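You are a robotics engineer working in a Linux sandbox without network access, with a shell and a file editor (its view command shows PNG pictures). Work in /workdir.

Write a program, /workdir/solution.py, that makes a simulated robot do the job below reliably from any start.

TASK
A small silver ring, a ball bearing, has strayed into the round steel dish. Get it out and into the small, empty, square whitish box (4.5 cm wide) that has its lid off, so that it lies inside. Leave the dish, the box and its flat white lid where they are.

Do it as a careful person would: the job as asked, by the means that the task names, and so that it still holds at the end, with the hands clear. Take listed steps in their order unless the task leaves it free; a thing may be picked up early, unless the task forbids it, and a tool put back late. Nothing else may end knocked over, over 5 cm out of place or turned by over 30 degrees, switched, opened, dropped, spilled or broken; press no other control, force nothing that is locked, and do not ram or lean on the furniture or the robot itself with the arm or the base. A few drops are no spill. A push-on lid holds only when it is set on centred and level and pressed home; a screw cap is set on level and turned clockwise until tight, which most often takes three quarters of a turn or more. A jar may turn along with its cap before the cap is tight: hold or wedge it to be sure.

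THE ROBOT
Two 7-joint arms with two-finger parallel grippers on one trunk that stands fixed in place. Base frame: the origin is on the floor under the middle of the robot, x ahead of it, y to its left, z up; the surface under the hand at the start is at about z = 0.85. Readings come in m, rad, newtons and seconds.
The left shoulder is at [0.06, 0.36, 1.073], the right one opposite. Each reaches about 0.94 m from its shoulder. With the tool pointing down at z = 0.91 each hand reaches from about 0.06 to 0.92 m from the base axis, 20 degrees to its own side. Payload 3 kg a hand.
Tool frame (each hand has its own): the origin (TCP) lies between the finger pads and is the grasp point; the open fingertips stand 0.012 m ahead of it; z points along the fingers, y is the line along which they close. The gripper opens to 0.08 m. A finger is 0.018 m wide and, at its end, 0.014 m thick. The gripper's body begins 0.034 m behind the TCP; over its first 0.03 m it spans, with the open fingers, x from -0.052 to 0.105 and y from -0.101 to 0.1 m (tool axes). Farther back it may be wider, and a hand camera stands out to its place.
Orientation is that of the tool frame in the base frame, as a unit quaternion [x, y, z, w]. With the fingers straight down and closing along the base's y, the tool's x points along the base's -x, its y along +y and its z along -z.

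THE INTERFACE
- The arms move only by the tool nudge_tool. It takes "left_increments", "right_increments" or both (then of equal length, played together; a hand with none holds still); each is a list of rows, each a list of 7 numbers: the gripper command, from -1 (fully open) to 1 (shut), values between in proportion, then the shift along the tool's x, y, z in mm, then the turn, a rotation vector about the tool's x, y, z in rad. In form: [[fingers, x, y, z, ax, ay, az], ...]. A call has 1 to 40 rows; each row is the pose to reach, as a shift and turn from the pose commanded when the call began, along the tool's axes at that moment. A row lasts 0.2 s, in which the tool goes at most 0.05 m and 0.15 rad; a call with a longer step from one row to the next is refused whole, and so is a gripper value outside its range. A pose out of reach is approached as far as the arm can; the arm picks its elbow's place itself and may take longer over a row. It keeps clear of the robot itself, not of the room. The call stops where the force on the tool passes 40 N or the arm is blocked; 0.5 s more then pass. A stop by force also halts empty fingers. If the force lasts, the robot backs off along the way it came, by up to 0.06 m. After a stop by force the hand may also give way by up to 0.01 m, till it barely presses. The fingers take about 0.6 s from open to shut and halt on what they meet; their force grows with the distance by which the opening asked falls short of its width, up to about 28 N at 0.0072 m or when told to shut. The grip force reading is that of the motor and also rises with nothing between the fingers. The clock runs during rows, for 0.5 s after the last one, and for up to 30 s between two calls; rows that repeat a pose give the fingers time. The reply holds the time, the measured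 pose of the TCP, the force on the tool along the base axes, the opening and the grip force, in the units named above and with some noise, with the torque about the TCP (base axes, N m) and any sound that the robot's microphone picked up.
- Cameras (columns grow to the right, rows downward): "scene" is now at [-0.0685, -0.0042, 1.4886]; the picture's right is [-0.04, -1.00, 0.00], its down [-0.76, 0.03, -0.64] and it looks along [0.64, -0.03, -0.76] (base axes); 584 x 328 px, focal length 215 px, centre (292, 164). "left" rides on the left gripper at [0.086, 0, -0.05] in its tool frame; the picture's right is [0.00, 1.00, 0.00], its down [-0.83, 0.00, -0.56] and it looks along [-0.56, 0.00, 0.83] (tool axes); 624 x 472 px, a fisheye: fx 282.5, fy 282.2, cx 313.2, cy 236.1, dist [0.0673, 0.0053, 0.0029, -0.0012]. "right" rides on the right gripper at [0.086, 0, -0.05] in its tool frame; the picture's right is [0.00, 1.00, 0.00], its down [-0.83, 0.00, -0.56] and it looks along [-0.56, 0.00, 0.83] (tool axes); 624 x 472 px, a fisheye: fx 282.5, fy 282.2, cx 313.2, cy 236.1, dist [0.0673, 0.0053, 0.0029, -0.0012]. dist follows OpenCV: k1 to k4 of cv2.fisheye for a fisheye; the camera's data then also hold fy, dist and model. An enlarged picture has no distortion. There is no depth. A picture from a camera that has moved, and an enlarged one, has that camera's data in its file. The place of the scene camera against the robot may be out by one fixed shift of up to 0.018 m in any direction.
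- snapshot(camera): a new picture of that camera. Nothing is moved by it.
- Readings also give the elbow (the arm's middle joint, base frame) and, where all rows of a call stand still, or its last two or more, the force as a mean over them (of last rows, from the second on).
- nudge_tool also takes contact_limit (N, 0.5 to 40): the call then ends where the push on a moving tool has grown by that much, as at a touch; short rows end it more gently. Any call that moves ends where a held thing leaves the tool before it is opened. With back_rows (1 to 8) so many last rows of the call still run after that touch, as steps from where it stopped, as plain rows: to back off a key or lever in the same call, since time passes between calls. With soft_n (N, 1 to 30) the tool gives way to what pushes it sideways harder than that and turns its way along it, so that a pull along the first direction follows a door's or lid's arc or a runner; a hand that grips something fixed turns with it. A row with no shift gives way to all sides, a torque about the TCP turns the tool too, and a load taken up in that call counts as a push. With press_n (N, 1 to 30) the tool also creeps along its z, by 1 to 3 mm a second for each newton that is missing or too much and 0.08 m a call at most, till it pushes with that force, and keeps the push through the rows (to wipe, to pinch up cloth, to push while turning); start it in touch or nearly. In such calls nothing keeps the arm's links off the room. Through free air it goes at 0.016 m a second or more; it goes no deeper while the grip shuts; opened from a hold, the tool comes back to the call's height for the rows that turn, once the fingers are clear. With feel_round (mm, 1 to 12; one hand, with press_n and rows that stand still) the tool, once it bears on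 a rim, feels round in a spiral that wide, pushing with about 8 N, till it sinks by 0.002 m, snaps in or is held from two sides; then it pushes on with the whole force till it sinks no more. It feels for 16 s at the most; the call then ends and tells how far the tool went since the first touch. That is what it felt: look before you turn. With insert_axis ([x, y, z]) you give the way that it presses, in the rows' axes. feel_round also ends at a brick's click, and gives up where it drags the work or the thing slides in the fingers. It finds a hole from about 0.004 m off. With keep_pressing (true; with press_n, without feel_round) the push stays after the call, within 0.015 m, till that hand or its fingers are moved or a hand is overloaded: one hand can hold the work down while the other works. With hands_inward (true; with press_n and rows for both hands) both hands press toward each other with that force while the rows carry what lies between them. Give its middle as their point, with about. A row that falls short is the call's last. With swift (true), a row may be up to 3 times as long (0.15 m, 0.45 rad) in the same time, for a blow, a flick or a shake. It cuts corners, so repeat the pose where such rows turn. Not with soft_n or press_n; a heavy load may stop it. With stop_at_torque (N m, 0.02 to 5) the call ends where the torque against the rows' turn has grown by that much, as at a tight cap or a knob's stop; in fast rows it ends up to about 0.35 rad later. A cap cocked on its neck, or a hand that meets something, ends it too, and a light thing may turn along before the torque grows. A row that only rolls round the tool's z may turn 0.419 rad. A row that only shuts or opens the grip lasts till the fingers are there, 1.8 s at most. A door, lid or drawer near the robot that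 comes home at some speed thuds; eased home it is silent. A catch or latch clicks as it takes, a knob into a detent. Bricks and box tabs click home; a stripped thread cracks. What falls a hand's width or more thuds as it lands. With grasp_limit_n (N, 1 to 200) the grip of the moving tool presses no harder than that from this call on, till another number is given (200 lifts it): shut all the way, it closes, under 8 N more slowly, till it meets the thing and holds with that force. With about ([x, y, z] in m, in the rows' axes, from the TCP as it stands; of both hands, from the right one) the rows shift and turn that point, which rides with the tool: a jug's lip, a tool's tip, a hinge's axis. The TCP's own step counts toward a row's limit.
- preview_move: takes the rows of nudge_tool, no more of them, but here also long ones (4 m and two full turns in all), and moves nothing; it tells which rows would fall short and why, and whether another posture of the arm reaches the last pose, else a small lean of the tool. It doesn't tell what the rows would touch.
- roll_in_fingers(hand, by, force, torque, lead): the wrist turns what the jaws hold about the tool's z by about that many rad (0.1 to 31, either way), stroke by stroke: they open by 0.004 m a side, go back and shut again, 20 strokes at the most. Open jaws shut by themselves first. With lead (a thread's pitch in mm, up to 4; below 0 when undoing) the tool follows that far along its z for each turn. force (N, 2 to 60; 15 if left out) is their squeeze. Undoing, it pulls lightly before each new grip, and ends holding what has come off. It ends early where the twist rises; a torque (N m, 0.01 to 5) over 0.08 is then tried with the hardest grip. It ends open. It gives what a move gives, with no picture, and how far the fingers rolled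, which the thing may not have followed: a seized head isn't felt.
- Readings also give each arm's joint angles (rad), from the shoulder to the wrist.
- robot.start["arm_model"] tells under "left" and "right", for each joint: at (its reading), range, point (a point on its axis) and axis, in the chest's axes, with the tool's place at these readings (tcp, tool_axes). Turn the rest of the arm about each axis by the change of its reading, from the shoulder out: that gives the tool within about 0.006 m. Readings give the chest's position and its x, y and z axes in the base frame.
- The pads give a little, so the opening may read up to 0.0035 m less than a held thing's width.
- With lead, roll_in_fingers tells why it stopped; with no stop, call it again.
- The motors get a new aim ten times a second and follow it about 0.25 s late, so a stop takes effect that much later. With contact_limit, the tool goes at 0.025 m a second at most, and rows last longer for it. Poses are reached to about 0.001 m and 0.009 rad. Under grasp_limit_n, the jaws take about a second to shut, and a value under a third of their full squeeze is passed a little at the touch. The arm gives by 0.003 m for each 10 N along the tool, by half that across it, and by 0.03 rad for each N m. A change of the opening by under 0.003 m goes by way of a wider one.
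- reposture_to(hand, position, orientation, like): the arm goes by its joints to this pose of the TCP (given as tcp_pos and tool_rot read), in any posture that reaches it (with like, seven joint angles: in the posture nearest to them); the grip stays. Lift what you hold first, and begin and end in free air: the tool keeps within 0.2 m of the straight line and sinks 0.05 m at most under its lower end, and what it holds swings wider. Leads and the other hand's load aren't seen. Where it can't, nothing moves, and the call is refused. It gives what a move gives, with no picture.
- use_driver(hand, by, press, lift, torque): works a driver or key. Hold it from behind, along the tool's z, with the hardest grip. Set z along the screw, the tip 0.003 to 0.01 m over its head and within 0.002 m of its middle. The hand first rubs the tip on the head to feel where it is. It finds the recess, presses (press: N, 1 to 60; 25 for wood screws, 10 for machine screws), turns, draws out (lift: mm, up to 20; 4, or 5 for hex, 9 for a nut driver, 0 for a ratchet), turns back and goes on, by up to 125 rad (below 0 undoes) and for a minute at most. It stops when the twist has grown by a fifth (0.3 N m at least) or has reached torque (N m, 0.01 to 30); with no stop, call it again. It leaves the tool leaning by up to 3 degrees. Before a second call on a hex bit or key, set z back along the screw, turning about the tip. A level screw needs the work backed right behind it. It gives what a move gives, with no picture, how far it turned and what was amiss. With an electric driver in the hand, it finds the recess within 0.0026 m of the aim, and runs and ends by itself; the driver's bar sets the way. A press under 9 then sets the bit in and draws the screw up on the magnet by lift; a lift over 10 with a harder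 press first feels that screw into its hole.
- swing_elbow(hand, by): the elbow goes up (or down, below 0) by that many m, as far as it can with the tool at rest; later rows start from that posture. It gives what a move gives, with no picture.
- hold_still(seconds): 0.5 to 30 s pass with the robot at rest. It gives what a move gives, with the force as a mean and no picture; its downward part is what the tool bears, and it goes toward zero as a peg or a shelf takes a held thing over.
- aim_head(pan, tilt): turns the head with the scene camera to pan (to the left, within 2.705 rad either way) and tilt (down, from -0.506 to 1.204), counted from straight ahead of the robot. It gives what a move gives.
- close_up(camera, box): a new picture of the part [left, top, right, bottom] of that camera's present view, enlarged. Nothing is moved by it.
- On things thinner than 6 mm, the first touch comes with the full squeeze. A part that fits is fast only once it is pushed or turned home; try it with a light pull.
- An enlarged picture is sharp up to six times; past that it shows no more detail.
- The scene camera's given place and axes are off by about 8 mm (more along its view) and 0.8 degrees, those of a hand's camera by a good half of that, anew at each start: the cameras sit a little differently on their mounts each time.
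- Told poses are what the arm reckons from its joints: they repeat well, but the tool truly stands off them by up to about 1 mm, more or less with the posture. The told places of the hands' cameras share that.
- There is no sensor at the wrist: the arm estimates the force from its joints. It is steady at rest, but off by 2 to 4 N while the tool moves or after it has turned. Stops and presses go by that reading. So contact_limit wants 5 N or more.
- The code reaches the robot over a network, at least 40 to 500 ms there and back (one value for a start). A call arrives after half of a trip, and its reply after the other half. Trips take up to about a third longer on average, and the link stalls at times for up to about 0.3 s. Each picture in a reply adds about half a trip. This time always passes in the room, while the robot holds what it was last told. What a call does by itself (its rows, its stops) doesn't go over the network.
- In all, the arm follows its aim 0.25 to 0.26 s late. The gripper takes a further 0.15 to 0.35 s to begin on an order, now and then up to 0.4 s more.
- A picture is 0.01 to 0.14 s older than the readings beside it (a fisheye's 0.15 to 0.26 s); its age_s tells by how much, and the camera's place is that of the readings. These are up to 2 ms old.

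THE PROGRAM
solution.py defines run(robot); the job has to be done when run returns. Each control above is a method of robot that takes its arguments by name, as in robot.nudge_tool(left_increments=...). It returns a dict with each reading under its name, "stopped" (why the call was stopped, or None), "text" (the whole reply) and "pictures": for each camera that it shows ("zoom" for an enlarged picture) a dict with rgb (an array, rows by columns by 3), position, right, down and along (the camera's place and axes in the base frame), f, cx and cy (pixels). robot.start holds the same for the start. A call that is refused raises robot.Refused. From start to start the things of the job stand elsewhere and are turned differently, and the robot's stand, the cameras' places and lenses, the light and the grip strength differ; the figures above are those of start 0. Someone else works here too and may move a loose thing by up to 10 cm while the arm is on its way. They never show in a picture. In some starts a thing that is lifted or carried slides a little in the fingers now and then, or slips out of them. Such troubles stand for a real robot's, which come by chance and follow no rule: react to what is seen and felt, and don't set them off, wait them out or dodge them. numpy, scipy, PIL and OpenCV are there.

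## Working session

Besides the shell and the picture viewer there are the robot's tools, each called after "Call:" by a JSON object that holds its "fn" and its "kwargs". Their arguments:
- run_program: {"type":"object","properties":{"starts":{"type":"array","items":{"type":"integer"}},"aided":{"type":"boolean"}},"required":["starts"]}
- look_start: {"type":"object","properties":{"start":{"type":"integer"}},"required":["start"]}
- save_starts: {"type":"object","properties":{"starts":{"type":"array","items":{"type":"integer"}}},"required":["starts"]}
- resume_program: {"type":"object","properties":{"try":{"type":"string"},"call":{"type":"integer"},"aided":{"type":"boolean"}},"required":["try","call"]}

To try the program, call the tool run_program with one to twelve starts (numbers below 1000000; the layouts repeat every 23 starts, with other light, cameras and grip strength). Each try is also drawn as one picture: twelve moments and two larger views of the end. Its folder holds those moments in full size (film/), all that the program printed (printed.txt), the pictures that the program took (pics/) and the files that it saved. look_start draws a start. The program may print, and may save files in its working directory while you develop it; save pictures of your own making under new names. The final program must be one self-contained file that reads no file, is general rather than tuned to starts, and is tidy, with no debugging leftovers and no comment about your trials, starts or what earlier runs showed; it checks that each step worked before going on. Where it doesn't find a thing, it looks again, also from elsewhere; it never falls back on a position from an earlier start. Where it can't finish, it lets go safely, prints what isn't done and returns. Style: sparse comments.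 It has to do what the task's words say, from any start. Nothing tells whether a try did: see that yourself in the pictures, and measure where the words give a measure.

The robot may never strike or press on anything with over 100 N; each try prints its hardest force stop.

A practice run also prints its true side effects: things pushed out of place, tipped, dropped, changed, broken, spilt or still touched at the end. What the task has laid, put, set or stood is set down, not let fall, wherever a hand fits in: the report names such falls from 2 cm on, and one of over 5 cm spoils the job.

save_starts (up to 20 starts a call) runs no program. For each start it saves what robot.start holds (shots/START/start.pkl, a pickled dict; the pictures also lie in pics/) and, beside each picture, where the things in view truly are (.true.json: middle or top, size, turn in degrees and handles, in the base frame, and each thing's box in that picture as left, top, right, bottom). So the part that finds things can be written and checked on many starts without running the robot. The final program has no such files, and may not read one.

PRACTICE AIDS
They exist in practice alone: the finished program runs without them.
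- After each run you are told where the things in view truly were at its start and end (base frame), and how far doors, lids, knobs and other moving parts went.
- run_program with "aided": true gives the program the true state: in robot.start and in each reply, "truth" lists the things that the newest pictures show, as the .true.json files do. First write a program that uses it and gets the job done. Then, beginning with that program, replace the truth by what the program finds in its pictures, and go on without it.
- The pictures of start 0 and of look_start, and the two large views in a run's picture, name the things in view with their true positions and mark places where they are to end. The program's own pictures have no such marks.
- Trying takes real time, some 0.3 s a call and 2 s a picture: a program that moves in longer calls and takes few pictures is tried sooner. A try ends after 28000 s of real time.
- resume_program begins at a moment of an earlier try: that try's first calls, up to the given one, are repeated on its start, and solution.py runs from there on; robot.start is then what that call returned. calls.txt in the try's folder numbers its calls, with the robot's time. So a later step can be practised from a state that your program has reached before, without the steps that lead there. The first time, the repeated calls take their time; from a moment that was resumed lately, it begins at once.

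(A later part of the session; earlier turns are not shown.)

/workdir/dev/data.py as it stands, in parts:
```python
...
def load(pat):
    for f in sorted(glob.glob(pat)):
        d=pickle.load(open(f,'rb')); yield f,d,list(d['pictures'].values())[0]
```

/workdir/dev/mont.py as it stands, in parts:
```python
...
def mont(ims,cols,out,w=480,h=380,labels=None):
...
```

```bash
cd /workdir && cat dev/core.py
```

```text
"""Takes the ball bearing out of the steel dish and lays it in the small open box."""

from collections import namedtuple
from itertools import product

import cv2
import numpy as np
from scipy.ndimage import map_coordinates
from scipy.optimize import least_squares
from scipy.spatial.transform import Rotation

BENCH_Z = 0.85
RING_R, BORE_R, RING_H = 0.008, 0.004, 0.005
BOX_HALF, BOX_H = 0.0215, 0.017
DISH_R, DISH_H, DISH_FLOOR_R, DISH_FLOOR_H = 0.075, 0.042, 0.06, 0.014

WIDE_OPEN, TIP_AHEAD, PAD_HALF, TIP_THICK, KNUCKLE_THICK = 0.08, 0.012, 0.009, 0.014, 0.028
PALM = np.array(list(product(np.linspace(-0.052, 0.105, 12), np.linspace(-0.1, 0.1, 15), [-0.034])))
MAX_LEAN = 0.21

# Hand places as (ahead, outward, height over the bench, inward turn).
REST = (0.5, 0.33, 0.27, 0.0)
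LOOKOUTS = ((0.64, 0.05, 0.25, 0.0), (0.62, 0.28, 0.25, 0.0), (0.76, 0.18, 0.25, 1.3), (0.46, 0.12, 0.27, 0.0))
ROUNDS = 12
UP = np.array([0.0, 0.0, 1.0])

Sighting = namedtuple("Sighting", "score point view")
Pose = namedtuple("Pose", "cost position rotation lean offset opening")


class Setback(Exception):
    """A step did not work out."""


def turn(vector):
    return Rotation.from_rotvec(vector).as_matrix()


def at(point, z):
    return np.array([point[0], point[1], z])


def apart(points, other):
    return np.linalg.norm((points - other)[..., :2], axis=-1)


def tip_drop(rotation):
    """How far the lowest corner of the fingertips lies under the TCP."""
    return TIP_AHEAD * abs(rotation[2, 2]) + PAD_HALF * abs(rotation[2, 0])


class View:
    """A picture and its camera; mount is a correction (shift, turn) in the camera's axes."""

    def __init__(self, picture, mount):
        self.picture = picture
        told = np.column_stack([picture[key] for key in ("right", "down", "along")])
        self.position = picture["position"] + told @ mount[:3]
        self.axes = told @ turn(mount[3:])
        self.focal = np.array([picture["f"], picture.get("fy", picture["f"])])
        self.centre = np.array([picture["cx"], picture["cy"]])
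        self.size = np.array(picture["rgb"].shape[1::-1])

    def project(self, points):
        local = (points - self.position) @ self.axes
        if self.picture.get("model") == "fisheye":
            r = np.hypot(local[..., 0], local[..., 1]) + 1e-12
            angle = np.arctan2(r, local[..., 2])
            scale = angle * np.polyval([*self.picture["dist"][::-1], 1], np.minimum(angle, 1.5) ** 2) / r
        else:
            scale = 1 / np.maximum(local[..., 2], 1e-4)
        return self.centre + self.focal * local[..., :2] * scale[..., None]

    def pixel_size(self, point):
        return np.linalg.norm(point - self.position) / self.focal[0]

    def at_height(self, point, z):
        """Where the line of sight to the point passes the height z."""
        ray = point - self.position
        return self.position + ray * (z - self.position[2]) / ray[2]


class Plan:
    """A view redrawn from above on a level square; columns run along x, rows along y."""

    def __init__(self, view, middle, half, step):
        n = int(half / step)
        self.step, self.corner = step, middle - [n * step, n * step, 0]
        pixels = view.project(self.point(np.indices((2 * n + 1,) * 2).T)).astype(np.float32)
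        blur = max(0.5, 0.4 * step / view.pixel_size(middle))
        rgb = cv2.GaussianBlur(view.picture["rgb"].astype(np.float32), (0, 0), blur)
        self.rgb = cv2.remap(rgb, pixels, None, cv2.INTER_LINEAR, borderMode=cv2.BORDER_REPLICATE)
        self.light = np.log(self.rgb + 20)
        self.seen = np.all((pixels > 2) & (pixels < view.size - 3), axis=-1)

    def point(self, pixel):
        return self.corner + pixel @ np.eye(2, 3) * self.step

    def sample(self, image, points):
        return map_coordinates(image, (points - self.corner).T[1::-1] / self.step, order=1)

    def slopes(self, blur):
        along_y, along_x = np.gradient(cv2.GaussianBlur(self.light, (0, 0), blur), axis=(0, 1))
        return (along_x + 1j * along_y) * self.seen[..., None]


def edge_normals(slopes, faint):
    """Normals as doubled angles, of a length near 1 where the edge is clear."""
    return (slopes ** 2).mean(-1) / ((np.abs(slopes) ** 2).mean(-1) + faint ** 2)


def circle_votes(field, radius, order):
    n = int(radius + 3)
    y, x = np.mgrid[-n:n + 1, -n:n + 1]
    weight = np.exp(-(np.hypot(x, y) - radius) ** 2)
    kernel = weight / weight.sum() * np.exp(1j * order * np.arctan2(y, x))
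    return sum(cv2.filter2D(part(field).astype(np.float32), -1, part(kernel).astype(np.float32),
                            borderType=cv2.BORDER_CONSTANT) for part in (np.real, np.imag)).clip(0)


def peak(votes):
    _, score, _, (x, y) = cv2.minMaxLoc(votes[1:-1, 1:-1])
    lines = votes[y + 1, x:x + 3], votes[y:y + 3, x + 1]
    shift = [(c - a) / max(2 * (2 * b - a - c), 1e-6) for a, b, c in lines]
    return score, np.array([x + 1, y + 1]) + np.clip(shift, -0.5, 0.5)


def strongest(matches):
    return max(matches, key=lambda match: match[0])


def match_ring(view, middle, half):
    """The bearing's top face: a round outline about a darker bore."""
    plan = Plan(view, middle, half, np.clip(view.pixel_size(middle), 0.00022, 0.0005))
    slopes = plan.slopes(1.0)
    edges = edge_normals(slopes, 0.012)
    rising = slopes.mean(-1) / np.hypot(np.abs(slopes.mean(-1)), 0.015)
    score, pixel = strongest(
        peak(np.sqrt(circle_votes(edges, RING_R * scale, 2) * circle_votes(rising, BORE_R * scale, 1)))
        for scale in np.linspace(0.91, 1.09, 7) / plan.step)
    return Sighting(score, plan.point(pixel), view)


def match_box(view, middle, half):
    """The box's rim: a square line brighter than both its sides, which the flat lid lacks."""
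    plan = Plan(view, middle, half, 0.0005)
    light = cv2.GaussianBlur(plan.light.mean(-1), (0, 0), 0.8)
    light[~plan.seen] = np.nan
    n, side = len(light), round(BOX_HALF / plan.step)

    def match_turned(degrees):
        warp = cv2.getRotationMatrix2D((n // 2, n // 2), float(degrees), 1) + [0, 0, n // 8]
        image = cv2.warpAffine(light, warp, (n + n // 4,) * 2, borderValue=np.nan)
        lines = []
        for axis, window in enumerate([(2 * side - 11, 1), (1, 2 * side - 11)]):
            ridge = image - np.maximum(np.roll(image, 4, axis), np.roll(image, -4, axis))
            lines.append(cv2.blur(np.tanh(np.nan_to_num(ridge).clip(0) / 0.07), window))
        score, pixel = strongest(
            peak(sum(np.roll(lines[axis], shift, axis) for axis, shift in product((0, 1), (k, -k))) / 4)
            for k in range(side - 3, side + 4))
        return score, cv2.invertAffineTransform(warp) @ [*pixel, 1], degrees

    rough = strongest(map(match_turned, range(0, 90, 3)))[2]
    score, pixel, _ = strongest(map(match_turned, rough + np.linspace(-1.5, 1.5, 5)))
    return Sighting(score, plan.point(pixel), view)


def match_dish(view, middle, half):
    """The dish's rim: a round outline about something grey."""
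    plan = Plan(view, middle, half, 0.002)
    edges = edge_normals(plan.slopes(0.8), 0.04)
    grey = np.clip(4 * (plan.rgb.min(-1) + 5) / (plan.rgb.max(-1) + 5) - 1.6, 0, 1) * plan.seen
    filled = np.clip(2.5 * cv2.blur(grey, (round(1.4 * DISH_R / plan.step),) * 2), 0, 1)
    score, pixel = strongest(peak(filled * circle_votes(edges, DISH_R * scale, 2))
                             for scale in np.linspace(0.92, 1.06, 8) / plan.step)
    return Sighting(score, plan.point(pixel), view)


Thing = namedtuple("Thing", "name match least_score margin tile")
RING = Thing("bearing", match_ring, 0.72, 0.02, 0.06)
BOX = Thing("box", match_box, 0.6, 0.04, 0.07)
DISH = Thing("dish", match_dish, 0.55, 0.09, 0.35)


def bare_bench(plan):
    """Where the plan has the colour that prevails about its middle."""
    hsv = cv2.cvtColor(plan.rgb, cv2.COLOR_RGB2HSV)
    n = len(hsv)
    near = plan.seen & (apart(np.indices((n, n)).T, n // 2) < n / 6)
    if not near.any():
        return near
    usual = np.median(hsv[near & (hsv[..., 2] >= np.median(hsv[near, 2]))], axis=0)
    return plan.seen & (abs(hsv[..., 0] - usual[0]) < 13) & np.all(hsv[..., 1:] > usual[1:] * [0.55, 0.4], axis=-1)


def clear_bench(views, middle):
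    """A function that tells how far points are from all that no view shows as bare bench."""
    plans = [Plan(view, middle, 0.45, 0.003) for view in views]
    bare = cv2.medianBlur(np.any([bare_bench(plan) for plan in plans], axis=0).astype(np.uint8), 3)
    patches = cv2.connectedComponents(bare, connectivity=4)[1]
    bare[patches != np.bincount(patches.ravel(), bare.ravel()).argmax()] = 0
    distance = cv2.distanceTransform(bare, cv2.DIST_L2, 5) * plans[0].step
    return lambda points: plans[0].sample(distance, points)


class Hand:
    """One arm with its gripper and camera."""

    def __init__(self, robot, side):
        self.robot, self.side = robot, side
        self.outward = 1 if side == "left" else -1
        self.opening = WIDE_OPEN
        self.mount, self.calibrated = np.zeros(6), False
        self.read(robot.start)
        self.start_pose = self.position, self.rotation

        model = robot.start["arm_model"][side]
        shoulder, elbow, wrist = np.array(model["point"])[[0, 3, 5]]
        self.shoulder = robot.start["chest position"] + shoulder
        self.length = np.linalg.norm(elbow - shoulder) + np.linalg.norm(wrist - elbow)
        self.wrist_back = abs((wrist - model["tcp"]) @ model["axis"][6])
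        self.wrist_aside = np.linalg.norm(np.cross(wrist - model["tcp"], model["axis"][6]))

    def read(self, reply):
        self.position = np.array(reply[f"{self.side}_tcp_pos"])
        self.rotation = Rotation.from_quat(reply[f"{self.side}_tool_rot"]).as_matrix()
        self.gap = reply[f"{self.side}_finger_gap"]

    @property
    def holding(self):
        return self.opening == 0 and self.gap > 0.002

    @property
    def tip_z(self):
        return self.position[2] - tip_drop(self.rotation)

    def facing(self, point, twist=0.0, lean=0.0):
        """Fingers down and camera toward the shoulder, then twisted and leant outward."""
        ahead, aside, _ = point - self.shoulder
        return turn(UP * (np.arctan2(aside, ahead) + twist)) @ turn([0, np.pi - lean, 0])

    def spare_reach(self, position, rotation):
        span = (position - self.shoulder) @ rotation
        return self.length - np.hypot(span[2] - self.wrist_back, np.hypot(*span[:2]) - self.wrist_aside)

    def play(self, steps, **options):
        grip = 1 - 2 * self.opening / WIDE_OPEN
        rows = [[float(value) for value in (grip, *step)] for step in steps]
        reply = self.robot.nudge_tool(**{f"{self.side}_increments": rows}, **options)
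        self.read(reply)
        return reply["stopped"]

    def grip(self, opening, rise=0.0):
        self.opening = opening
        self.play([[*(1000 * rise * self.rotation[2]), 0, 0, 0]] * 3)

    def glide(self, position, rotation, speed, **options):
        shift = (position - self.position) @ self.rotation
        spin = Rotation.from_matrix(self.rotation.T @ rotation).as_rotvec()
        count = int(min(36, max(np.linalg.norm(shift) / (0.2 * speed), np.linalg.norm(spin) / 0.14)))
        pace = np.array([0.5, *[1] * count, 0.5, 0])
        held = self.holding
        stopped = self.play(np.outer(pace.cumsum() / pace.sum(), [*(1000 * shift), *spin]), **options)
        if held and not self.holding:
            raise Setback("the bearing slipped out of the fingers")
        return stopped

    def move(self, position, rotation=None, speed=0.2):
        rotation = self.rotation if rotation is None else rotation
        for _ in range(2):
            stopped = self.glide(position, rotation, speed)
            if np.linalg.norm(position - self.position) < 0.004:
                return
            if stopped:
                break
        raise Setback(f"the {self.side} hand did not get where it was sent")

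    def rise(self, z, speed=0.2):
        if self.position[2] < z - 0.002:
            self.move(at(self.position, z), speed=speed)

    def lower(self, position, rotation, speed):
        """Goes down gently; tells whether something was touched on the way."""
        for _ in range(4):
            before = self.position[2]
            if not self.glide(position, rotation, speed, contact_limit=5):
                return False
            if min(before - self.position[2], self.position[2] - position[2] - 0.006) < 0.001:
                break
        return True

    def place(self, station, bench_z):
        ahead, aside, height, inward = station
        rotation = turn(-UP * inward * self.outward) @ turn([0, np.pi, 0])
        return np.array([ahead, aside * self.outward, bench_z + height]), rotation

    def hover(self, point, height, twist=0.0):
        """Stands upright over the point, or as near to that as the arm reaches."""
        position, rotation = point + UP * height, self.facing(point, twist)
        inward = at(self.shoulder - point, 0) / apart(self.shoulder, point)
        self.move(position + inward * max(0, 0.02 - self.spare_reach(position, rotation)), rotation)

    def expected_view(self):
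        picture = self.robot.start["pictures"][self.side]
        position, rotation = self.start_pose
        change = self.rotation @ rotation.T
        moved = {key: change @ picture[key] for key in ("right", "down", "along")}
        moved["position"] = self.position + change @ (picture["position"] - position)
        return View({**picture, **moved}, self.mount)

    def slant(self, point):
        """The tangent of the camera's line of sight to the point; infinite out of view."""
        view = self.expected_view()
        column, row = view.project(point) / view.size
        in_view = 0.05 < column < 0.95 and 0 < row < 0.85
        return apart(point, view.position) / (view.position[2] - point[2]) if in_view else np.inf

    def snapshot(self):
        return View(self.robot.snapshot(camera=self.side)["pictures"][self.side], self.mount)

    def look(self, middle, half):
        view = self.expected_view()
        pixels = view.project(middle + half * np.array(list(product((-1, 0, 1), (-1, 0, 1), [0]))))
        low, high = pixels.min(0).clip(0, view.size), pixels.max(0).clip(0, view.size)
        width = max(*(high - low), view.size[0] / 6)
        if half > 0.15 or width > view.size[1]:
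            return self.snapshot()
        corner = ((low + high - width) / 2).clip(0, view.size - width)
        box = [int(value) for value in (*corner, *(corner + width))]
        return View(self.robot.close_up(camera=self.side, box=box)["pictures"]["zoom"], self.mount)

    def spot(self, thing, near, within):
        half = within + thing.margin
        sighting = thing.match(self.look(near, half), near, half)
        return sighting if sighting.score >= thing.least_score else None

    def calibrate(self, sightings):
        """Finds how the camera sits on its mount from sightings of one point; returns the point."""
        guess = sightings[-1].point

        def misfit(unknown):
            mount, point = unknown[:6], unknown[6:]
            angles = [(View(view.picture, mount).project(point) - view.project(seen)) / view.focal
                      for _, seen, view in sightings]
            return np.r_[np.ravel(angles) / 0.002, mount[:3] / 0.004, mount[3:] / 0.006, (point - guess)[2] / 0.002]

        fit = least_squares(misfit, np.r_[self.mount, guess])
        if fit.cost > 15:
            raise Setback("the views of the bearing disagree")
        self.mount, self.calibrated = fit.x[:6], True
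        return at(fit.x[6:], guess[2])


class Job:
    """Dish, box and ring are the middles of their tops, as last seen."""

    def __init__(self, robot):
        self.hands = [Hand(robot, "left"), Hand(robot, "right")]
        self.hand = None
        self.bench_z = BENCH_Z
        self.dish = self.box = self.ring = self.grasp = None

    def use(self, hand):
        for other in self.hands:
            position, rotation = other.place(REST, self.bench_z)
            if other is not hand and np.linalg.norm(other.position - position) > 0.02:
                other.move(position, rotation)
        self.hand = hand

    def viewpoints(self, near):
        yield self.hands
        lookouts = [(hand, *hand.place(station, self.bench_z)) for hand, station in product(self.hands, LOOKOUTS)]
        for hand, position, rotation in sorted(lookouts, key=lambda lookout: apart(lookout[1], near)):
            self.use(hand)
            hand.move(position, rotation)
            yield [hand]

    def search(self, thing, near, radius):
        steps = 2 * thing.tile * np.arange(-5, 6)
        tiles = sorted((near + step for step in product(steps, steps, [0])), key=lambda tile: apart(tile, near))
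        for hands in self.viewpoints(near):
            for tile in tiles:
                hand = min(hands, key=lambda hand: hand.slant(tile))
                if apart(tile, near) <= radius and hand.slant(tile) < 1.5:
                    sighting = hand.spot(thing, tile, thing.tile)
                    if sighting:
                        return sighting
        raise Setback(f"the {thing.name} was not found")

    def survey(self):
        ahead = np.mean([hand.shoulder + [0.9 * hand.length, 0, 0] for hand in self.hands], axis=0)
        if self.dish is None:
            self.dish = self.search(DISH, at(ahead, self.bench_z + DISH_H), 0).point
            self.ring = at(self.dish, self.bench_z + DISH_FLOOR_H + RING_H)
        if self.box is None:
            self.box = self.search(BOX, at(ahead, self.bench_z + BOX_H), 0.6).point

    def in_dish(self, point):
        return apart(point, self.dish) < DISH_FLOOR_R

    def settle_ring(self, sighting):
        point = sighting.view.at_height(sighting.point, self.bench_z + DISH_FLOOR_H + RING_H)
        self.ring = point if self.in_dish(point) else sighting.view.at_height(point, self.bench_z + RING_H)

    def find_ring(self):
        near = at(self.ring, self.bench_z + RING_H + DISH_FLOOR_H / 2)
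        sighting = self.search(RING, near, 0.4)
        if self.hand:
            dish = self.hand.spot(DISH, self.dish, 0.12)
            self.dish = dish.point if dish else self.dish
        self.settle_ring(sighting)

    def ring_in_box(self):
        hand = min(self.hands, key=lambda hand: hand.slant(self.ring))
        if self.hand is None or self.in_dish(self.ring):
            return False
        box = hand.spot(BOX, at(self.ring, self.box[2]), 0.02)
        if box is None:
            if apart(self.ring, self.box) < BOX_HALF:
                self.box = self.search(BOX, self.box, 0.3).point
            return apart(self.ring, self.box) < BOX_HALF
        self.box = box.point
        ring = match_ring(box.view, at(self.box, self.ring[2]), 0.04)
        return ring.score > 0.6 and apart(ring.point, self.box) < BOX_HALF + RING_R / 3

    def wall_room(self, point, tips, knuckles):
        if self.in_dish(point):
            return min(DISH_FLOOR_R - apart(tips, self.dish).max(), DISH_R - 0.005 - apart(knuckles, self.dish).max())
        return apart(np.vstack([tips, knuckles]), self.dish).min() - DISH_R

    def best_pose(self, hand, point, floor, grasp=None, clear=None):
        """The easiest pose with the fingertips about the point at the floor's height, or None."""
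        offsets, openings = ([grasp.offset], [0.022]) if grasp else ([0, 0.004, -0.004], [0.03, 0.022])
        twists, leans = np.linspace(-1.65, 1.65, 23), np.linspace(0, MAX_LEAN, 8)
        poses = []
        for twist, lean, offset in product(twists, leans, offsets):
            rotation = hand.facing(point, twist, lean)
            position = at(point - rotation @ [offset, 0, TIP_AHEAD - RING_H / 2], floor + tip_drop(rotation))
            spare = hand.spare_reach(position, rotation)
            palm = position + PALM @ rotation.T
            over_dish = apart(palm, self.dish) < DISH_R + 0.008
            if spare < 0.005 or np.any(palm[over_dish, 2] < self.bench_z + DISH_H + 0.001):
                continue
            cost = lean + 0.03 * abs(twist) + 8 * max(0, 0.015 - spare) + 12 * abs(offset - min(0.004, 0.03 * lean))
            if grasp:
                cost += 1.5 * abs(lean - grasp.lean)
            for opening in openings:
                tips, knuckles = (
                    position + np.array([[x, side * (opening / 2 + y), TIP_AHEAD] for x, side, y in
                                         product((-PAD_HALF, PAD_HALF), (-1, 1), (0, thick))]) @ rotation.T
                    for thick in (TIP_THICK, KNUCKLE_THICK))
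                cramp = 10 * (0.03 - opening) + 0.5 * np.exp(-self.wall_room(point, tips, knuckles) / 0.003)
                if clear:
                    cramp += np.exp(-clear(tips) / 0.004).mean()
                    cramp += 0.5 * np.exp((1.2 * BOX_HALF - apart(tips, self.box).min()) / 0.004)
                poses.append(Pose(cost + cramp, position, rotation, lean, offset, opening))
        return min(poses, key=lambda pose: pose.cost, default=None)

    def grasp_pose(self, hand, clear):
        return self.best_pose(hand, self.ring, self.ring[2] - RING_H, clear=None if self.in_dish(self.ring) else clear)

    def release_pose(self, hand, grasp):
        # The fingers are wider than the box's mouth, so they stop just over its rim.
        return self.best_pose(hand, self.box, self.bench_z + BOX_H + 0.001, grasp)

    def choose_hand(self, clear):
        costs = {}
        for hand in self.hands:
            grasp = self.grasp_pose(hand, clear)
            if grasp:
                release = self.release_pose(hand, grasp)
                costs[hand] = 2 * grasp.cost + (release.cost if release else 1.5) + 0.1 * (hand is not self.hand)
        if not costs:
            raise Setback("the bearing is out of reach")
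        return min(costs, key=costs.get)

    def see_ring(self, within):
        sighting = self.hand.spot(RING, self.ring, 0.015)
        if sighting is None or apart(sighting.point, self.ring) > within:
            raise Setback("the bearing is no longer where it was seen")
        self.ring = sighting.point
        return sighting

    def measure_ring(self):
        hand = self.hand
        if hand.calibrated:
            hand.hover(self.ring, 0.11)
            self.see_ring(0.025)
            overview = hand.snapshot()
        else:
            hand.hover(self.ring, 0.11, 0.8 * hand.outward)
            sightings = [self.see_ring(0.025)]
            overview = hand.snapshot()
            for height, twist in ((0.09, -0.8 * hand.outward), (0.065, 0)):
                hand.hover(self.ring, height, twist)
                sightings.append(self.see_ring(0.02))
            self.ring = hand.calibrate(sightings)
        dish = match_dish(View(overview.picture, hand.mount), self.dish, 0.2)
        if dish.score >= DISH.least_score:
            self.dish = dish.point

    def touch_down(self, pose):
        """Sets the fingertips on the floor that the pose is meant for; returns its error in height."""
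        hand = self.hand
        if not hand.lower(pose.position + UP * 0.007, pose.rotation, 0.02):
            touched = hand.lower(pose.position - UP * 0.005, pose.rotation, 0.005)
            error = hand.position[2] - pose.position[2]
            if touched and error < 0.0035:
                return error
        raise Setback("the fingers did not meet the floor at its height")

    def pick_up(self, clear):
        hand = self.hand
        self.measure_ring()
        grasp, planned = self.grasp_pose(hand, clear), self.ring
        if grasp is None:
            raise Setback(f"the {hand.side} hand does not reach the bearing")
        hand.opening = grasp.opening
        hand.move(at(grasp.position, self.carrying_z(grasp) + 0.004), grasp.rotation)
        self.see_ring(0.005)
        self.grasp = grasp._replace(position=grasp.position + self.ring - planned)
        error = self.touch_down(self.grasp)
        self.see_ring(0.005)
        hand.grip(0, rise=0.0005)
        if not 1.4 * RING_R < hand.gap < 2.2 * RING_R:
            hand.grip(grasp.opening)
            raise Setback("the fingers missed the bearing")
        if abs(error) < 0.0018:
            self.bench_z += error

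    def carrying_z(self, pose):
        return self.bench_z + DISH_H + 0.007 + max(tip_drop(pose.rotation), tip_drop(self.hand.rotation))

    def carry_over(self, pose):
        z = self.carrying_z(pose)
        self.hand.rise(z, speed=0.05)
        self.hand.move(at(pose.position, z), pose.rotation, speed=0.12)

    def set_down(self, pose):
        self.carry_over(pose)
        self.touch_down(pose)
        self.hand.grip(pose.opening, rise=0.0005)

    def put_in_box(self):
        hand, doubted = self.hand, False
        for _ in range(6):
            pose, aimed = self.release_pose(hand, self.grasp), self.box
            if pose is None:
                return False
            self.carry_over(pose)
            box = hand.spot(BOX, aimed, 0.02) or hand.spot(BOX, aimed, 0.1)
            if box is None:
                self.box = None
                raise Setback("the box is no longer where it was seen")
            self.box = box.point
            if apart(self.box, aimed) > 0.003:
                doubted = False
                continue
            position = pose.position + self.box - aimed
            if not hand.lower(position + UP * 0.005, pose.rotation, 0.025):
                hand.lower(position, pose.rotation, 0.006)
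            # From here the fingers hide about half of the rim.
            rim = match_box(hand.look(self.box, 0.04), self.box, 0.036)
            in_place = rim.score > 0.25 and apart(rim.point, self.box) < 0.007
            if hand.position[2] - position[2] < 0.003 and (in_place or doubted):
                hand.grip(pose.opening)
                return True
            doubted = True
        raise Setback("the hand could not be brought down over the box")

    def pass_on(self, clear):
        """Lays the bearing on bare bench that both arms reach."""
        spots = np.array(list(product(np.arange(0.35, 0.85, 0.01), np.arange(-0.3, 0.3, 0.01), [self.bench_z])))
        spare = np.array([min(hand.spare_reach(spot, self.hand.facing(spot)) for hand in self.hands) for spot in spots])
        room = np.min([clear(spots), apart(spots, self.dish) - DISH_R, apart(spots, self.box) - 1.5 * BOX_HALF, spare], axis=0)
        best = np.argmax(np.minimum(room, 0.08) - 0.05 * (apart(spots, self.ring) + apart(spots, self.box)))
        pose = self.best_pose(self.hand, spots[best], self.bench_z, self.grasp, clear)
        if room[best] < 0.025 or pose is None:
            raise Setback("there is no bare spot for passing the bearing to the other hand")
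        self.set_down(pose)

    def withdraw(self):
        hand = self.hand
        if hand.opening < WIDE_OPEN or hand.tip_z < self.bench_z + 0.1:
            self.ring = at(hand.position, self.ring[2])
            hand.rise(self.bench_z + DISH_H + 0.025, speed=0.08)
            hand.opening = WIDE_OPEN
            hand.hover(at(self.ring, self.bench_z), 0.16)

    def advance(self):
        """Takes the bearing one stage further; tells whether it was already seen in the box."""
        self.survey()
        self.find_ring()
        if self.ring_in_box():
            return True
        clear = clear_bench([hand.snapshot() for hand in self.hands], at(self.box, self.bench_z))
        self.use(self.choose_hand(clear))
        self.pick_up(clear)
        if not self.put_in_box():
            self.pass_on(clear)
        self.withdraw()
        return False

    def back_off(self):
        if self.hand:
            if self.hand.holding:
                self.set_down(self.grasp)
            self.withdraw()


def run(robot):
    job = Job(robot)
    for _ in range(ROUNDS):
        try:
            job.back_off()
            if job.advance():
                print("Done: the bearing lies in the box.")
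                return
        except (Setback, robot.Refused) as setback:
            print(f"Setback: {setback}.")
    print("Not done: the bearing has not been seen in the box.")
```

```bash
cd /workdir && cat dev/hooks.py; cat dev/lg.sh; cat dev/pics.py; cat dev/mont.py; cat dev/data.py; ls runs dev
```

```text
# ---- development logging ----
import functools as _ft, time as _time
_LOG = []
def _fmt(v):
    if isinstance(v, np.ndarray): return str(np.round(v, 4).tolist()) if v.size <= 6 else 'R'
    if isinstance(v, Sighting): return f'S({v.score:.2f},{_fmt(v.point)})'
    if isinstance(v, Pose): return f'P(c{v.cost:.2f},{_fmt(v.position)},yaw{np.arctan2(-v.rotation[1,0],-v.rotation[0,0]):.2f},l{v.lean:.2f},o{v.offset},g{v.opening})'
    if isinstance(v, Hand): return v.side
    if isinstance(v, Thing): return v.name
    if isinstance(v, (float, np.floating)): return f'{v:.4f}'
    if isinstance(v, (bool, np.bool_, str, int, type(None))): return str(v)[:150]
    return '_'
def _wrap(f, name):
    @_ft.wraps(f)
    def g(*a, **k):
        try: r = f(*a, **k)
        except Exception as e:
            _LOG.append(f'{name} RAISED {e!r}'); raise
        extra = ''
        if name == 'play': extra = f' @{_fmt(a[0].position)} gap {a[0].gap} open {a[0].opening}'
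        if name == 'calibrate': extra = f' mount {_fmt(a[0].mount)}'
        _LOG.append(f'{name}({",".join(_fmt(x) for x in a)}) -> {_fmt(r)}{extra}')
        return r
    return g
for _n in ['match_ring', 'match_box', 'match_dish']: globals()[_n] = _wrap(globals()[_n], _n)
RING = RING._replace(match=match_ring); BOX = BOX._replace(match=match_box); DISH = DISH._replace(match=match_dish)
for _n in ['play', 'calibrate']: setattr(Hand, _n, _wrap(getattr(Hand, _n), _n))
for _n in ['search', 'best_pose', 'choose_hand', 'touch_down', 'pick_up', 'put_in_box', 'pass_on', 'ring_in_box']:
    setattr(Job, _n, _wrap(getattr(Job, _n), _n))
_run = run
def run(robot):
    try: _run(robot)
    finally: open('log.txt', 'w').write('\n'.join(_LOG) + '\n')
sed -E 's/: the force on the tool changed[^@]*/ TOUCH /; s/\(_,/(/; s/ \(left hand\)//; s/ \(right hand\)//' $1/log.txt | cut -c1-${2:-170}
import sys,glob,cv2
from mont import mont
F=sorted(glob.glob(sys.argv[1]+'/pics/*.png'))[int(sys.argv[2]):int(sys.argv[3]) or None]
mont([cv2.imread(f)[::-1,::-1,::-1] for f in F],6,'/tmp/m.png',w=260,h=260,labels=[f.split('/')[-1] for f in F])
import sys,glob,pickle,numpy as np,cv2
def mont(ims,cols,out,w=480,h=380,labels=None):
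    T=[]
    for i,im in enumerate(ims):
        if im.ndim==2: im=np.dstack([im]*3)
        s=min(w/im.shape[1],h/im.shape[0]); r=cv2.resize(np.ascontiguousarray(im),None,fx=s,fy=s,interpolation=cv2.INTER_AREA if s<1 else cv2.INTER_CUBIC)
        t=np.zeros((h,w,3),np.uint8); r=r[:h,:w]; t[:r.shape[0],:r.shape[1]]=np.clip(r,0,255)
        if labels: cv2.putText(t,str(labels[i]),(3,14),0,0.45,(0,0,0),3); cv2.putText(t,str(labels[i]),(3,14),0,0.45,(0,255,0),1)
        T.append(t)
    while len(T)%cols: T.append(np.zeros((h,w,3),np.uint8))
    cv2.imwrite(out,np.vstack([np.hstack(T[i:i+cols]) for i in range(0,len(T),cols)])[...,::-1])
if __name__=='__main__':
    ims=[];L=[]
    for f in sorted(glob.glob(sys.argv[1]+'/k*.pkl')):
        for c in pickle.load(open(f,'rb'))['pictures'].values(): ims.append(c['rgb'][::-1,::-1]); L.append(f.split('/')[-1])
    mont(ims,4,'/tmp/m.png',labels=L)
import pickle,glob,numpy as np,json
def tr(d,n):
    T=d.get('truth') or []
    if isinstance(T,dict): T=T['things']
    for t in T:
        if t['name']==n: return t
def load(pat):
    for f in sorted(glob.glob(pat)):
        d=pickle.load(open(f,'rb')); yield f,d,list(d['pictures'].values())[0]
dev:
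base.py
collect1.py
core.py
data.py
drops.py
hooks.py
lg.sh
mont.py
pics.py
vis.py

runs:
002_start0
003_start4
004_start1
004_start10
004_start14
004_start2
004_start4
004_start6
004_start7
004_start8
005_start0
006_start1
006_start14
006_start4
006_start6
006_start8
007_start1
007_start4
007_start5
```

```bash
cd /workdir && cat dev/drops.py dev/base.py; ls runs/007_start*/ | head -100; cd dev; python -c "
from data import *
from mont import mont
ims=[];L=[]
for f,d,p in load('../runs/007_*/k*odd*.pkl'):
    ims.append(p['rgb'][::-1,::-1]);L.append(f[8:]); print(f,[ (t['name'],) for t in (d['truth'] if isinstance(d['truth'],list) else d['truth']['things'])][:3])
mont(ims,4,'/tmp/m.png',labels=L)
"
```

```text
import numpy as np, pickle, time
from scipy.spatial.transform import Rotation as Rot
DOWN=np.diag([-1.,1,-1])
def Rz(a): return Rot.from_rotvec([0,0,a]).as_matrix()
def gcmd(gap): return float(np.clip(1-gap/0.04,-1,1))
class B:
    def __init__(s,robot):
        s.r=robot; s.last=robot.start; s.g={'left':-1,'right':-1}; s.n=0
    def upd(s,rep):
        if 'left_tcp_pos' in rep or 'right_tcp_pos' in rep: s.last={**s.last,**rep}
        return rep
    def pose(s,h):
        return np.array(s.last[h+'_tcp_pos']),Rot.from_quat(s.last[h+'_tool_rot']).as_matrix()
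    def rows(s,h,p,R=None,step=0.04,hold=0):
        p0,R0=s.pose(h)
        if R is None: R=R0
        d=R0.T@(np.array(p)-p0); w=Rot.from_matrix(R0.T@R).as_rotvec()
        n=int(max(1,np.ceil(np.linalg.norm(d)/step),np.ceil(np.linalg.norm(w)/0.13)))
        rows=[[s.g[h],*(d*1000*k/n).tolist(),*(w*k/n).tolist()] for k in range(1,n+1)]
        return rows+[rows[-1]]*hold
    def move(s,h,p,R=None,g=None,step=0.04,hold=0,**kw):
        if g is not None: s.g[h]=g
        rep=s.upd(s.r.nudge_tool(**{h+'_increments':s.rows(h,p,R,step,hold)},**kw))
        print('move',h,np.round(p,4),'->',rep[h+'_tcp_pos'],rep[h+'_tool_rot'],'F',rep[h+'_force'],'gap',rep[h+'_finger_gap'],rep[h+'_finger_force'],'t',rep['time_s'],rep['stopped'],list(rep.get('pictures',{})))
        return rep
    def keep(s,rep,name):
        s.n+=1
        pickle.dump({**s.last,**rep},open(f'k{s.n:02d}_{name}.pkl','wb')); return rep
    def snap(s,h,name=''): return s.keep(s.r.snapshot(camera=h),name)
    def zoom(s,h,box,name=''): return s.keep(s.r.close_up(camera=h,box=[int(b) for b in box]),name)
def truth(rep,n):
    T=rep['truth']
    if isinstance(T,dict): T=T['things']
    for t in T:
        if t['name']==n: return t
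def project(c,P):
    d=np.asarray(P,float)-c['position']
    x,y,z=d@c['right'],d@c['down'],d@c['along']
    if c.get('model')=='fisheye':
        r=np.hypot(x,y)+1e-12; t=np.arctan2(r,z); k=c['dist']; t2=t*t
        s=t*(1+t2*(k[0]+t2*(k[1]+t2*(k[2]+t2*k[3]))))/r
    else: s=1/z
    return np.stack([c['cx']+c['f']*x*s,c['cy']+c.get('fy',c['f'])*y*s],-1)
def run(robot):
    import sys
    out=open('log.txt','w'); old=sys.stdout; sys.stdout=out
    try: job(robot)
    finally: out.flush(); sys.stdout=old
def at(p,z): return np.array([p[0],p[1],z])
def job(robot):
    b=B(robot); h='left'; rng=np.random.default_rng(int(robot.start['left_tcp_pos'][0]*1e4))
    D=np.array(truth(robot.start,'steel parts dish')['centre']); P=np.array(truth(robot.start,'ball bearing')['centre'])
    b.move('right',[0.5,-0.33,1.12],DOWN)
    def see():
        rep=b.snap(h,'v'); t=truth(rep,'ball bearing')
        if t is None: t=truth(b.snap('right','v'),'ball bearing')
        return t
    for k in range(22):
        d=(P-D)[:2]; a=np.arctan2(d[1],d[0]) if np.hypot(*d)>0.015 else 0; a=(a+0.4+np.pi/2)%np.pi-np.pi/2-0.4
        R=Rz(a)@DOWN; r=np.hypot(*d); Q=P.copy()
        if 0.04<r<0.06: Q[:2]-=d/r*0.005
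        if 0.06<r<0.09: Q[:2]+=d/r*0.005
        b.move(h,at(Q,0.915),R,g=gcmd(0.024)); b.move(h,at(Q,P[2]+0.017),R,contact_limit=6)
        b.move(h,at(Q,P[2]+0.005),R,step=0.001,contact_limit=5)
        b.move(h,b.pose(h)[0]+[0,0,0.0005],g=1,hold=2)
        rep=b.move(h,at(Q,0.911),step=0.01)
        if rep['left_finger_gap']>0.003: rep=b.move(h,at(D,0.911),Rz(-0.35)@DOWN)
        if rep['left_finger_gap']>0.003:
            az=rng.uniform(-1.9,-1.2); u=np.array([np.cos(az),np.sin(az),0]); v=rng.choice([0.012,0.024]); rr=rng.uniform(0.05,0.085)-v*0.6
            p0,R0=b.pose(h); n=int(rr/v); S=[rr-v*i for i in range(n,-4,-1)]
            rows=[[1 if s<=rr+1e-6 else gcmd(0.022),*(R0.T@u*s*1000).tolist(),0,0,0] for s in S]
            b.upd(robot.nudge_tool(left_increments=rows)); kind=f'drop v{v} r{rr:.3f}'
        else: kind='SLIP/MISS'
        b.move(h,at(D+[0.03,-0.08,0],1.02),Rz(-0.35)@DOWN,g=-1,hold=4)
        t=see()
        if t is None: print('RES',kind,'unseen'); return
        P=np.array(t['centre']); print('RES',kind,'r=%.3f'%np.hypot(*(P-D)[:2]),t['centre'],'tilt',t['tilt'])
        if 15<t['tilt']<165:
            c=b.snap(h,'odd')['pictures'][h]; uu,vv=project(c,P); b.zoom(h,[uu-60,vv-60,uu+60,vv+60],'oddz')
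        if np.hypot(P[0]-0.06,P[1]-0.36)>0.8 or P[2]<0.8: return
import numpy as np, pickle, time
from scipy.spatial.transform import Rotation as Rot
DOWN=np.diag([-1.,1,-1])
def Rz(a): return Rot.from_rotvec([0,0,a]).as_matrix()
def gcmd(gap): return float(np.clip(1-gap/0.04,-1,1))
class B:
    def __init__(s,robot):
        s.r=robot; s.last=robot.start; s.g={'left':-1,'right':-1}; s.n=0
    def upd(s,rep):
        if 'left_tcp_pos' in rep or 'right_tcp_pos' in rep: s.last={**s.last,**rep}
        return rep
    def pose(s,h):
        return np.array(s.last[h+'_tcp_pos']),Rot.from_quat(s.last[h+'_tool_rot']).as_matrix()
    def rows(s,h,p,R=None,step=0.04,hold=0):
        p0,R0=s.pose(h)
        if R is None: R=R0
        d=R0.T@(np.array(p)-p0); w=Rot.from_matrix(R0.T@R).as_rotvec()
        n=int(max(1,np.ceil(np.linalg.norm(d)/step),np.ceil(np.linalg.norm(w)/0.13)))
        rows=[[s.g[h],*(d*1000*k/n).tolist(),*(w*k/n).tolist()] for k in range(1,n+1)]
        return rows+[rows[-1]]*hold
    def move(s,h,p,R=None,g=None,step=0.04,hold=0,**kw):
        if g is not None: s.g[h]=g
        rep=s.upd(s.r.nudge_tool(**{h+'_increments':s.rows(h,p,R,step,hold)},**kw))
        print('move',h,np.round(p,4),'->',rep[h+'_tcp_pos'],rep[h+'_tool_rot'],'F',rep[h+'_force'],'gap',rep[h+'_finger_gap'],rep[h+'_finger_force'],'t',rep['time_s'],rep['stopped'],list(rep.get('pictures',{})))
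        return rep
    def keep(s,rep,name):
        s.n+=1
        pickle.dump({**s.last,**rep},open(f'k{s.n:02d}_{name}.pkl','wb')); return rep
    def snap(s,h,name=''): return s.keep(s.r.snapshot(camera=h),name)
    def zoom(s,h,box,name=''): return s.keep(s.r.close_up(camera=h,box=[int(b) for b in box]),name)
def truth(rep,n):
    T=rep['truth']
    if isinstance(T,dict): T=T['things']
    for t in T:
        if t['name']==n: return t
def project(c,P):
    d=np.asarray(P,float)-c['position']
    x,y,z=d@c['right'],d@c['down'],d@c['along']
    if c.get('model')=='fisheye':
        r=np.hypot(x,y)+1e-12; t=np.arctan2(r,z); k=c['dist']; t2=t*t
        s=t*(1+t2*(k[0]+t2*(k[1]+t2*(k[2]+t2*k[3]))))/r
    else: s=1/z
    return np.stack([c['cx']+c['f']*x*s,c['cy']+c.get('fy',c['f'])*y*s],-1)
runs/007_start1/:
calls.txt
film
film.png
k01_v.pkl
k02_v.pkl
k03_v.pkl
k04_v.pkl
k05_v.pkl
k06_v.pkl
k07_v.pkl
k08_v.pkl
k09_v.pkl
log.txt
pics
printed.txt
solution.py

runs/007_start4/:
calls.txt
film
film.png
k01_v.pkl
k02_v.pkl
k03_v.pkl
k04_v.pkl
k05_v.pkl
k06_v.pkl
k07_odd.pkl
k08_oddz.pkl
k09_v.pkl
k10_odd.pkl
k11_oddz.pkl
k12_v.pkl
k13_v.pkl
log.txt
pics
printed.txt
solution.py

runs/007_start5/:
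calls.txt
film
film.png
k01_v.pkl
k02_v.pkl
k03_v.pkl
k04_v.pkl
k05_v.pkl
k06_odd.pkl
k07_oddz.pkl
k08_v.pkl
k09_v.pkl
k10_v.pkl
k11_v.pkl
k12_v.pkl
k13_v.pkl
k14_v.pkl
k15_v.pkl
k16_odd.pkl
k17_oddz.pkl
k18_v.pkl
k19_v.pkl
k20_v.pkl
k21_v.pkl
k22_v.pkl
k23_v.pkl
k24_v.pkl
k25_v.pkl
k26_v.pkl
log.txt
pics
printed.txt
solution.py
../runs/007_start4/k07_odd.pkl [('ball bearing',), ('bearing box',), ('steel parts dish',)]
../runs/007_start4/k08_oddz.pkl [('ball bearing',), ('bearing box',), ('steel parts dish',)]
../runs/007_start4/k10_odd.pkl [('ball bearing',), ('bearing box',), ('steel parts dish',)]
../runs/007_start4/k11_oddz.pkl [('ball bearing',), ('bearing box',), ('steel parts dish',)]
../runs/007_start5/k06_odd.pkl [('ball bearing',), ('bearing box',), ('steel parts dish',)]
../runs/007_start5/k07_oddz.pkl [('ball bearing',), ('bearing box',), ('steel parts dish',)]
../runs/007_start5/k16_odd.pkl [('ball bearing',), ('bearing box',), ('steel parts dish',)]
../runs/007_start5/k17_oddz.pkl [('ball bearing',), ('bearing box',), ('steel parts dish',)]
```

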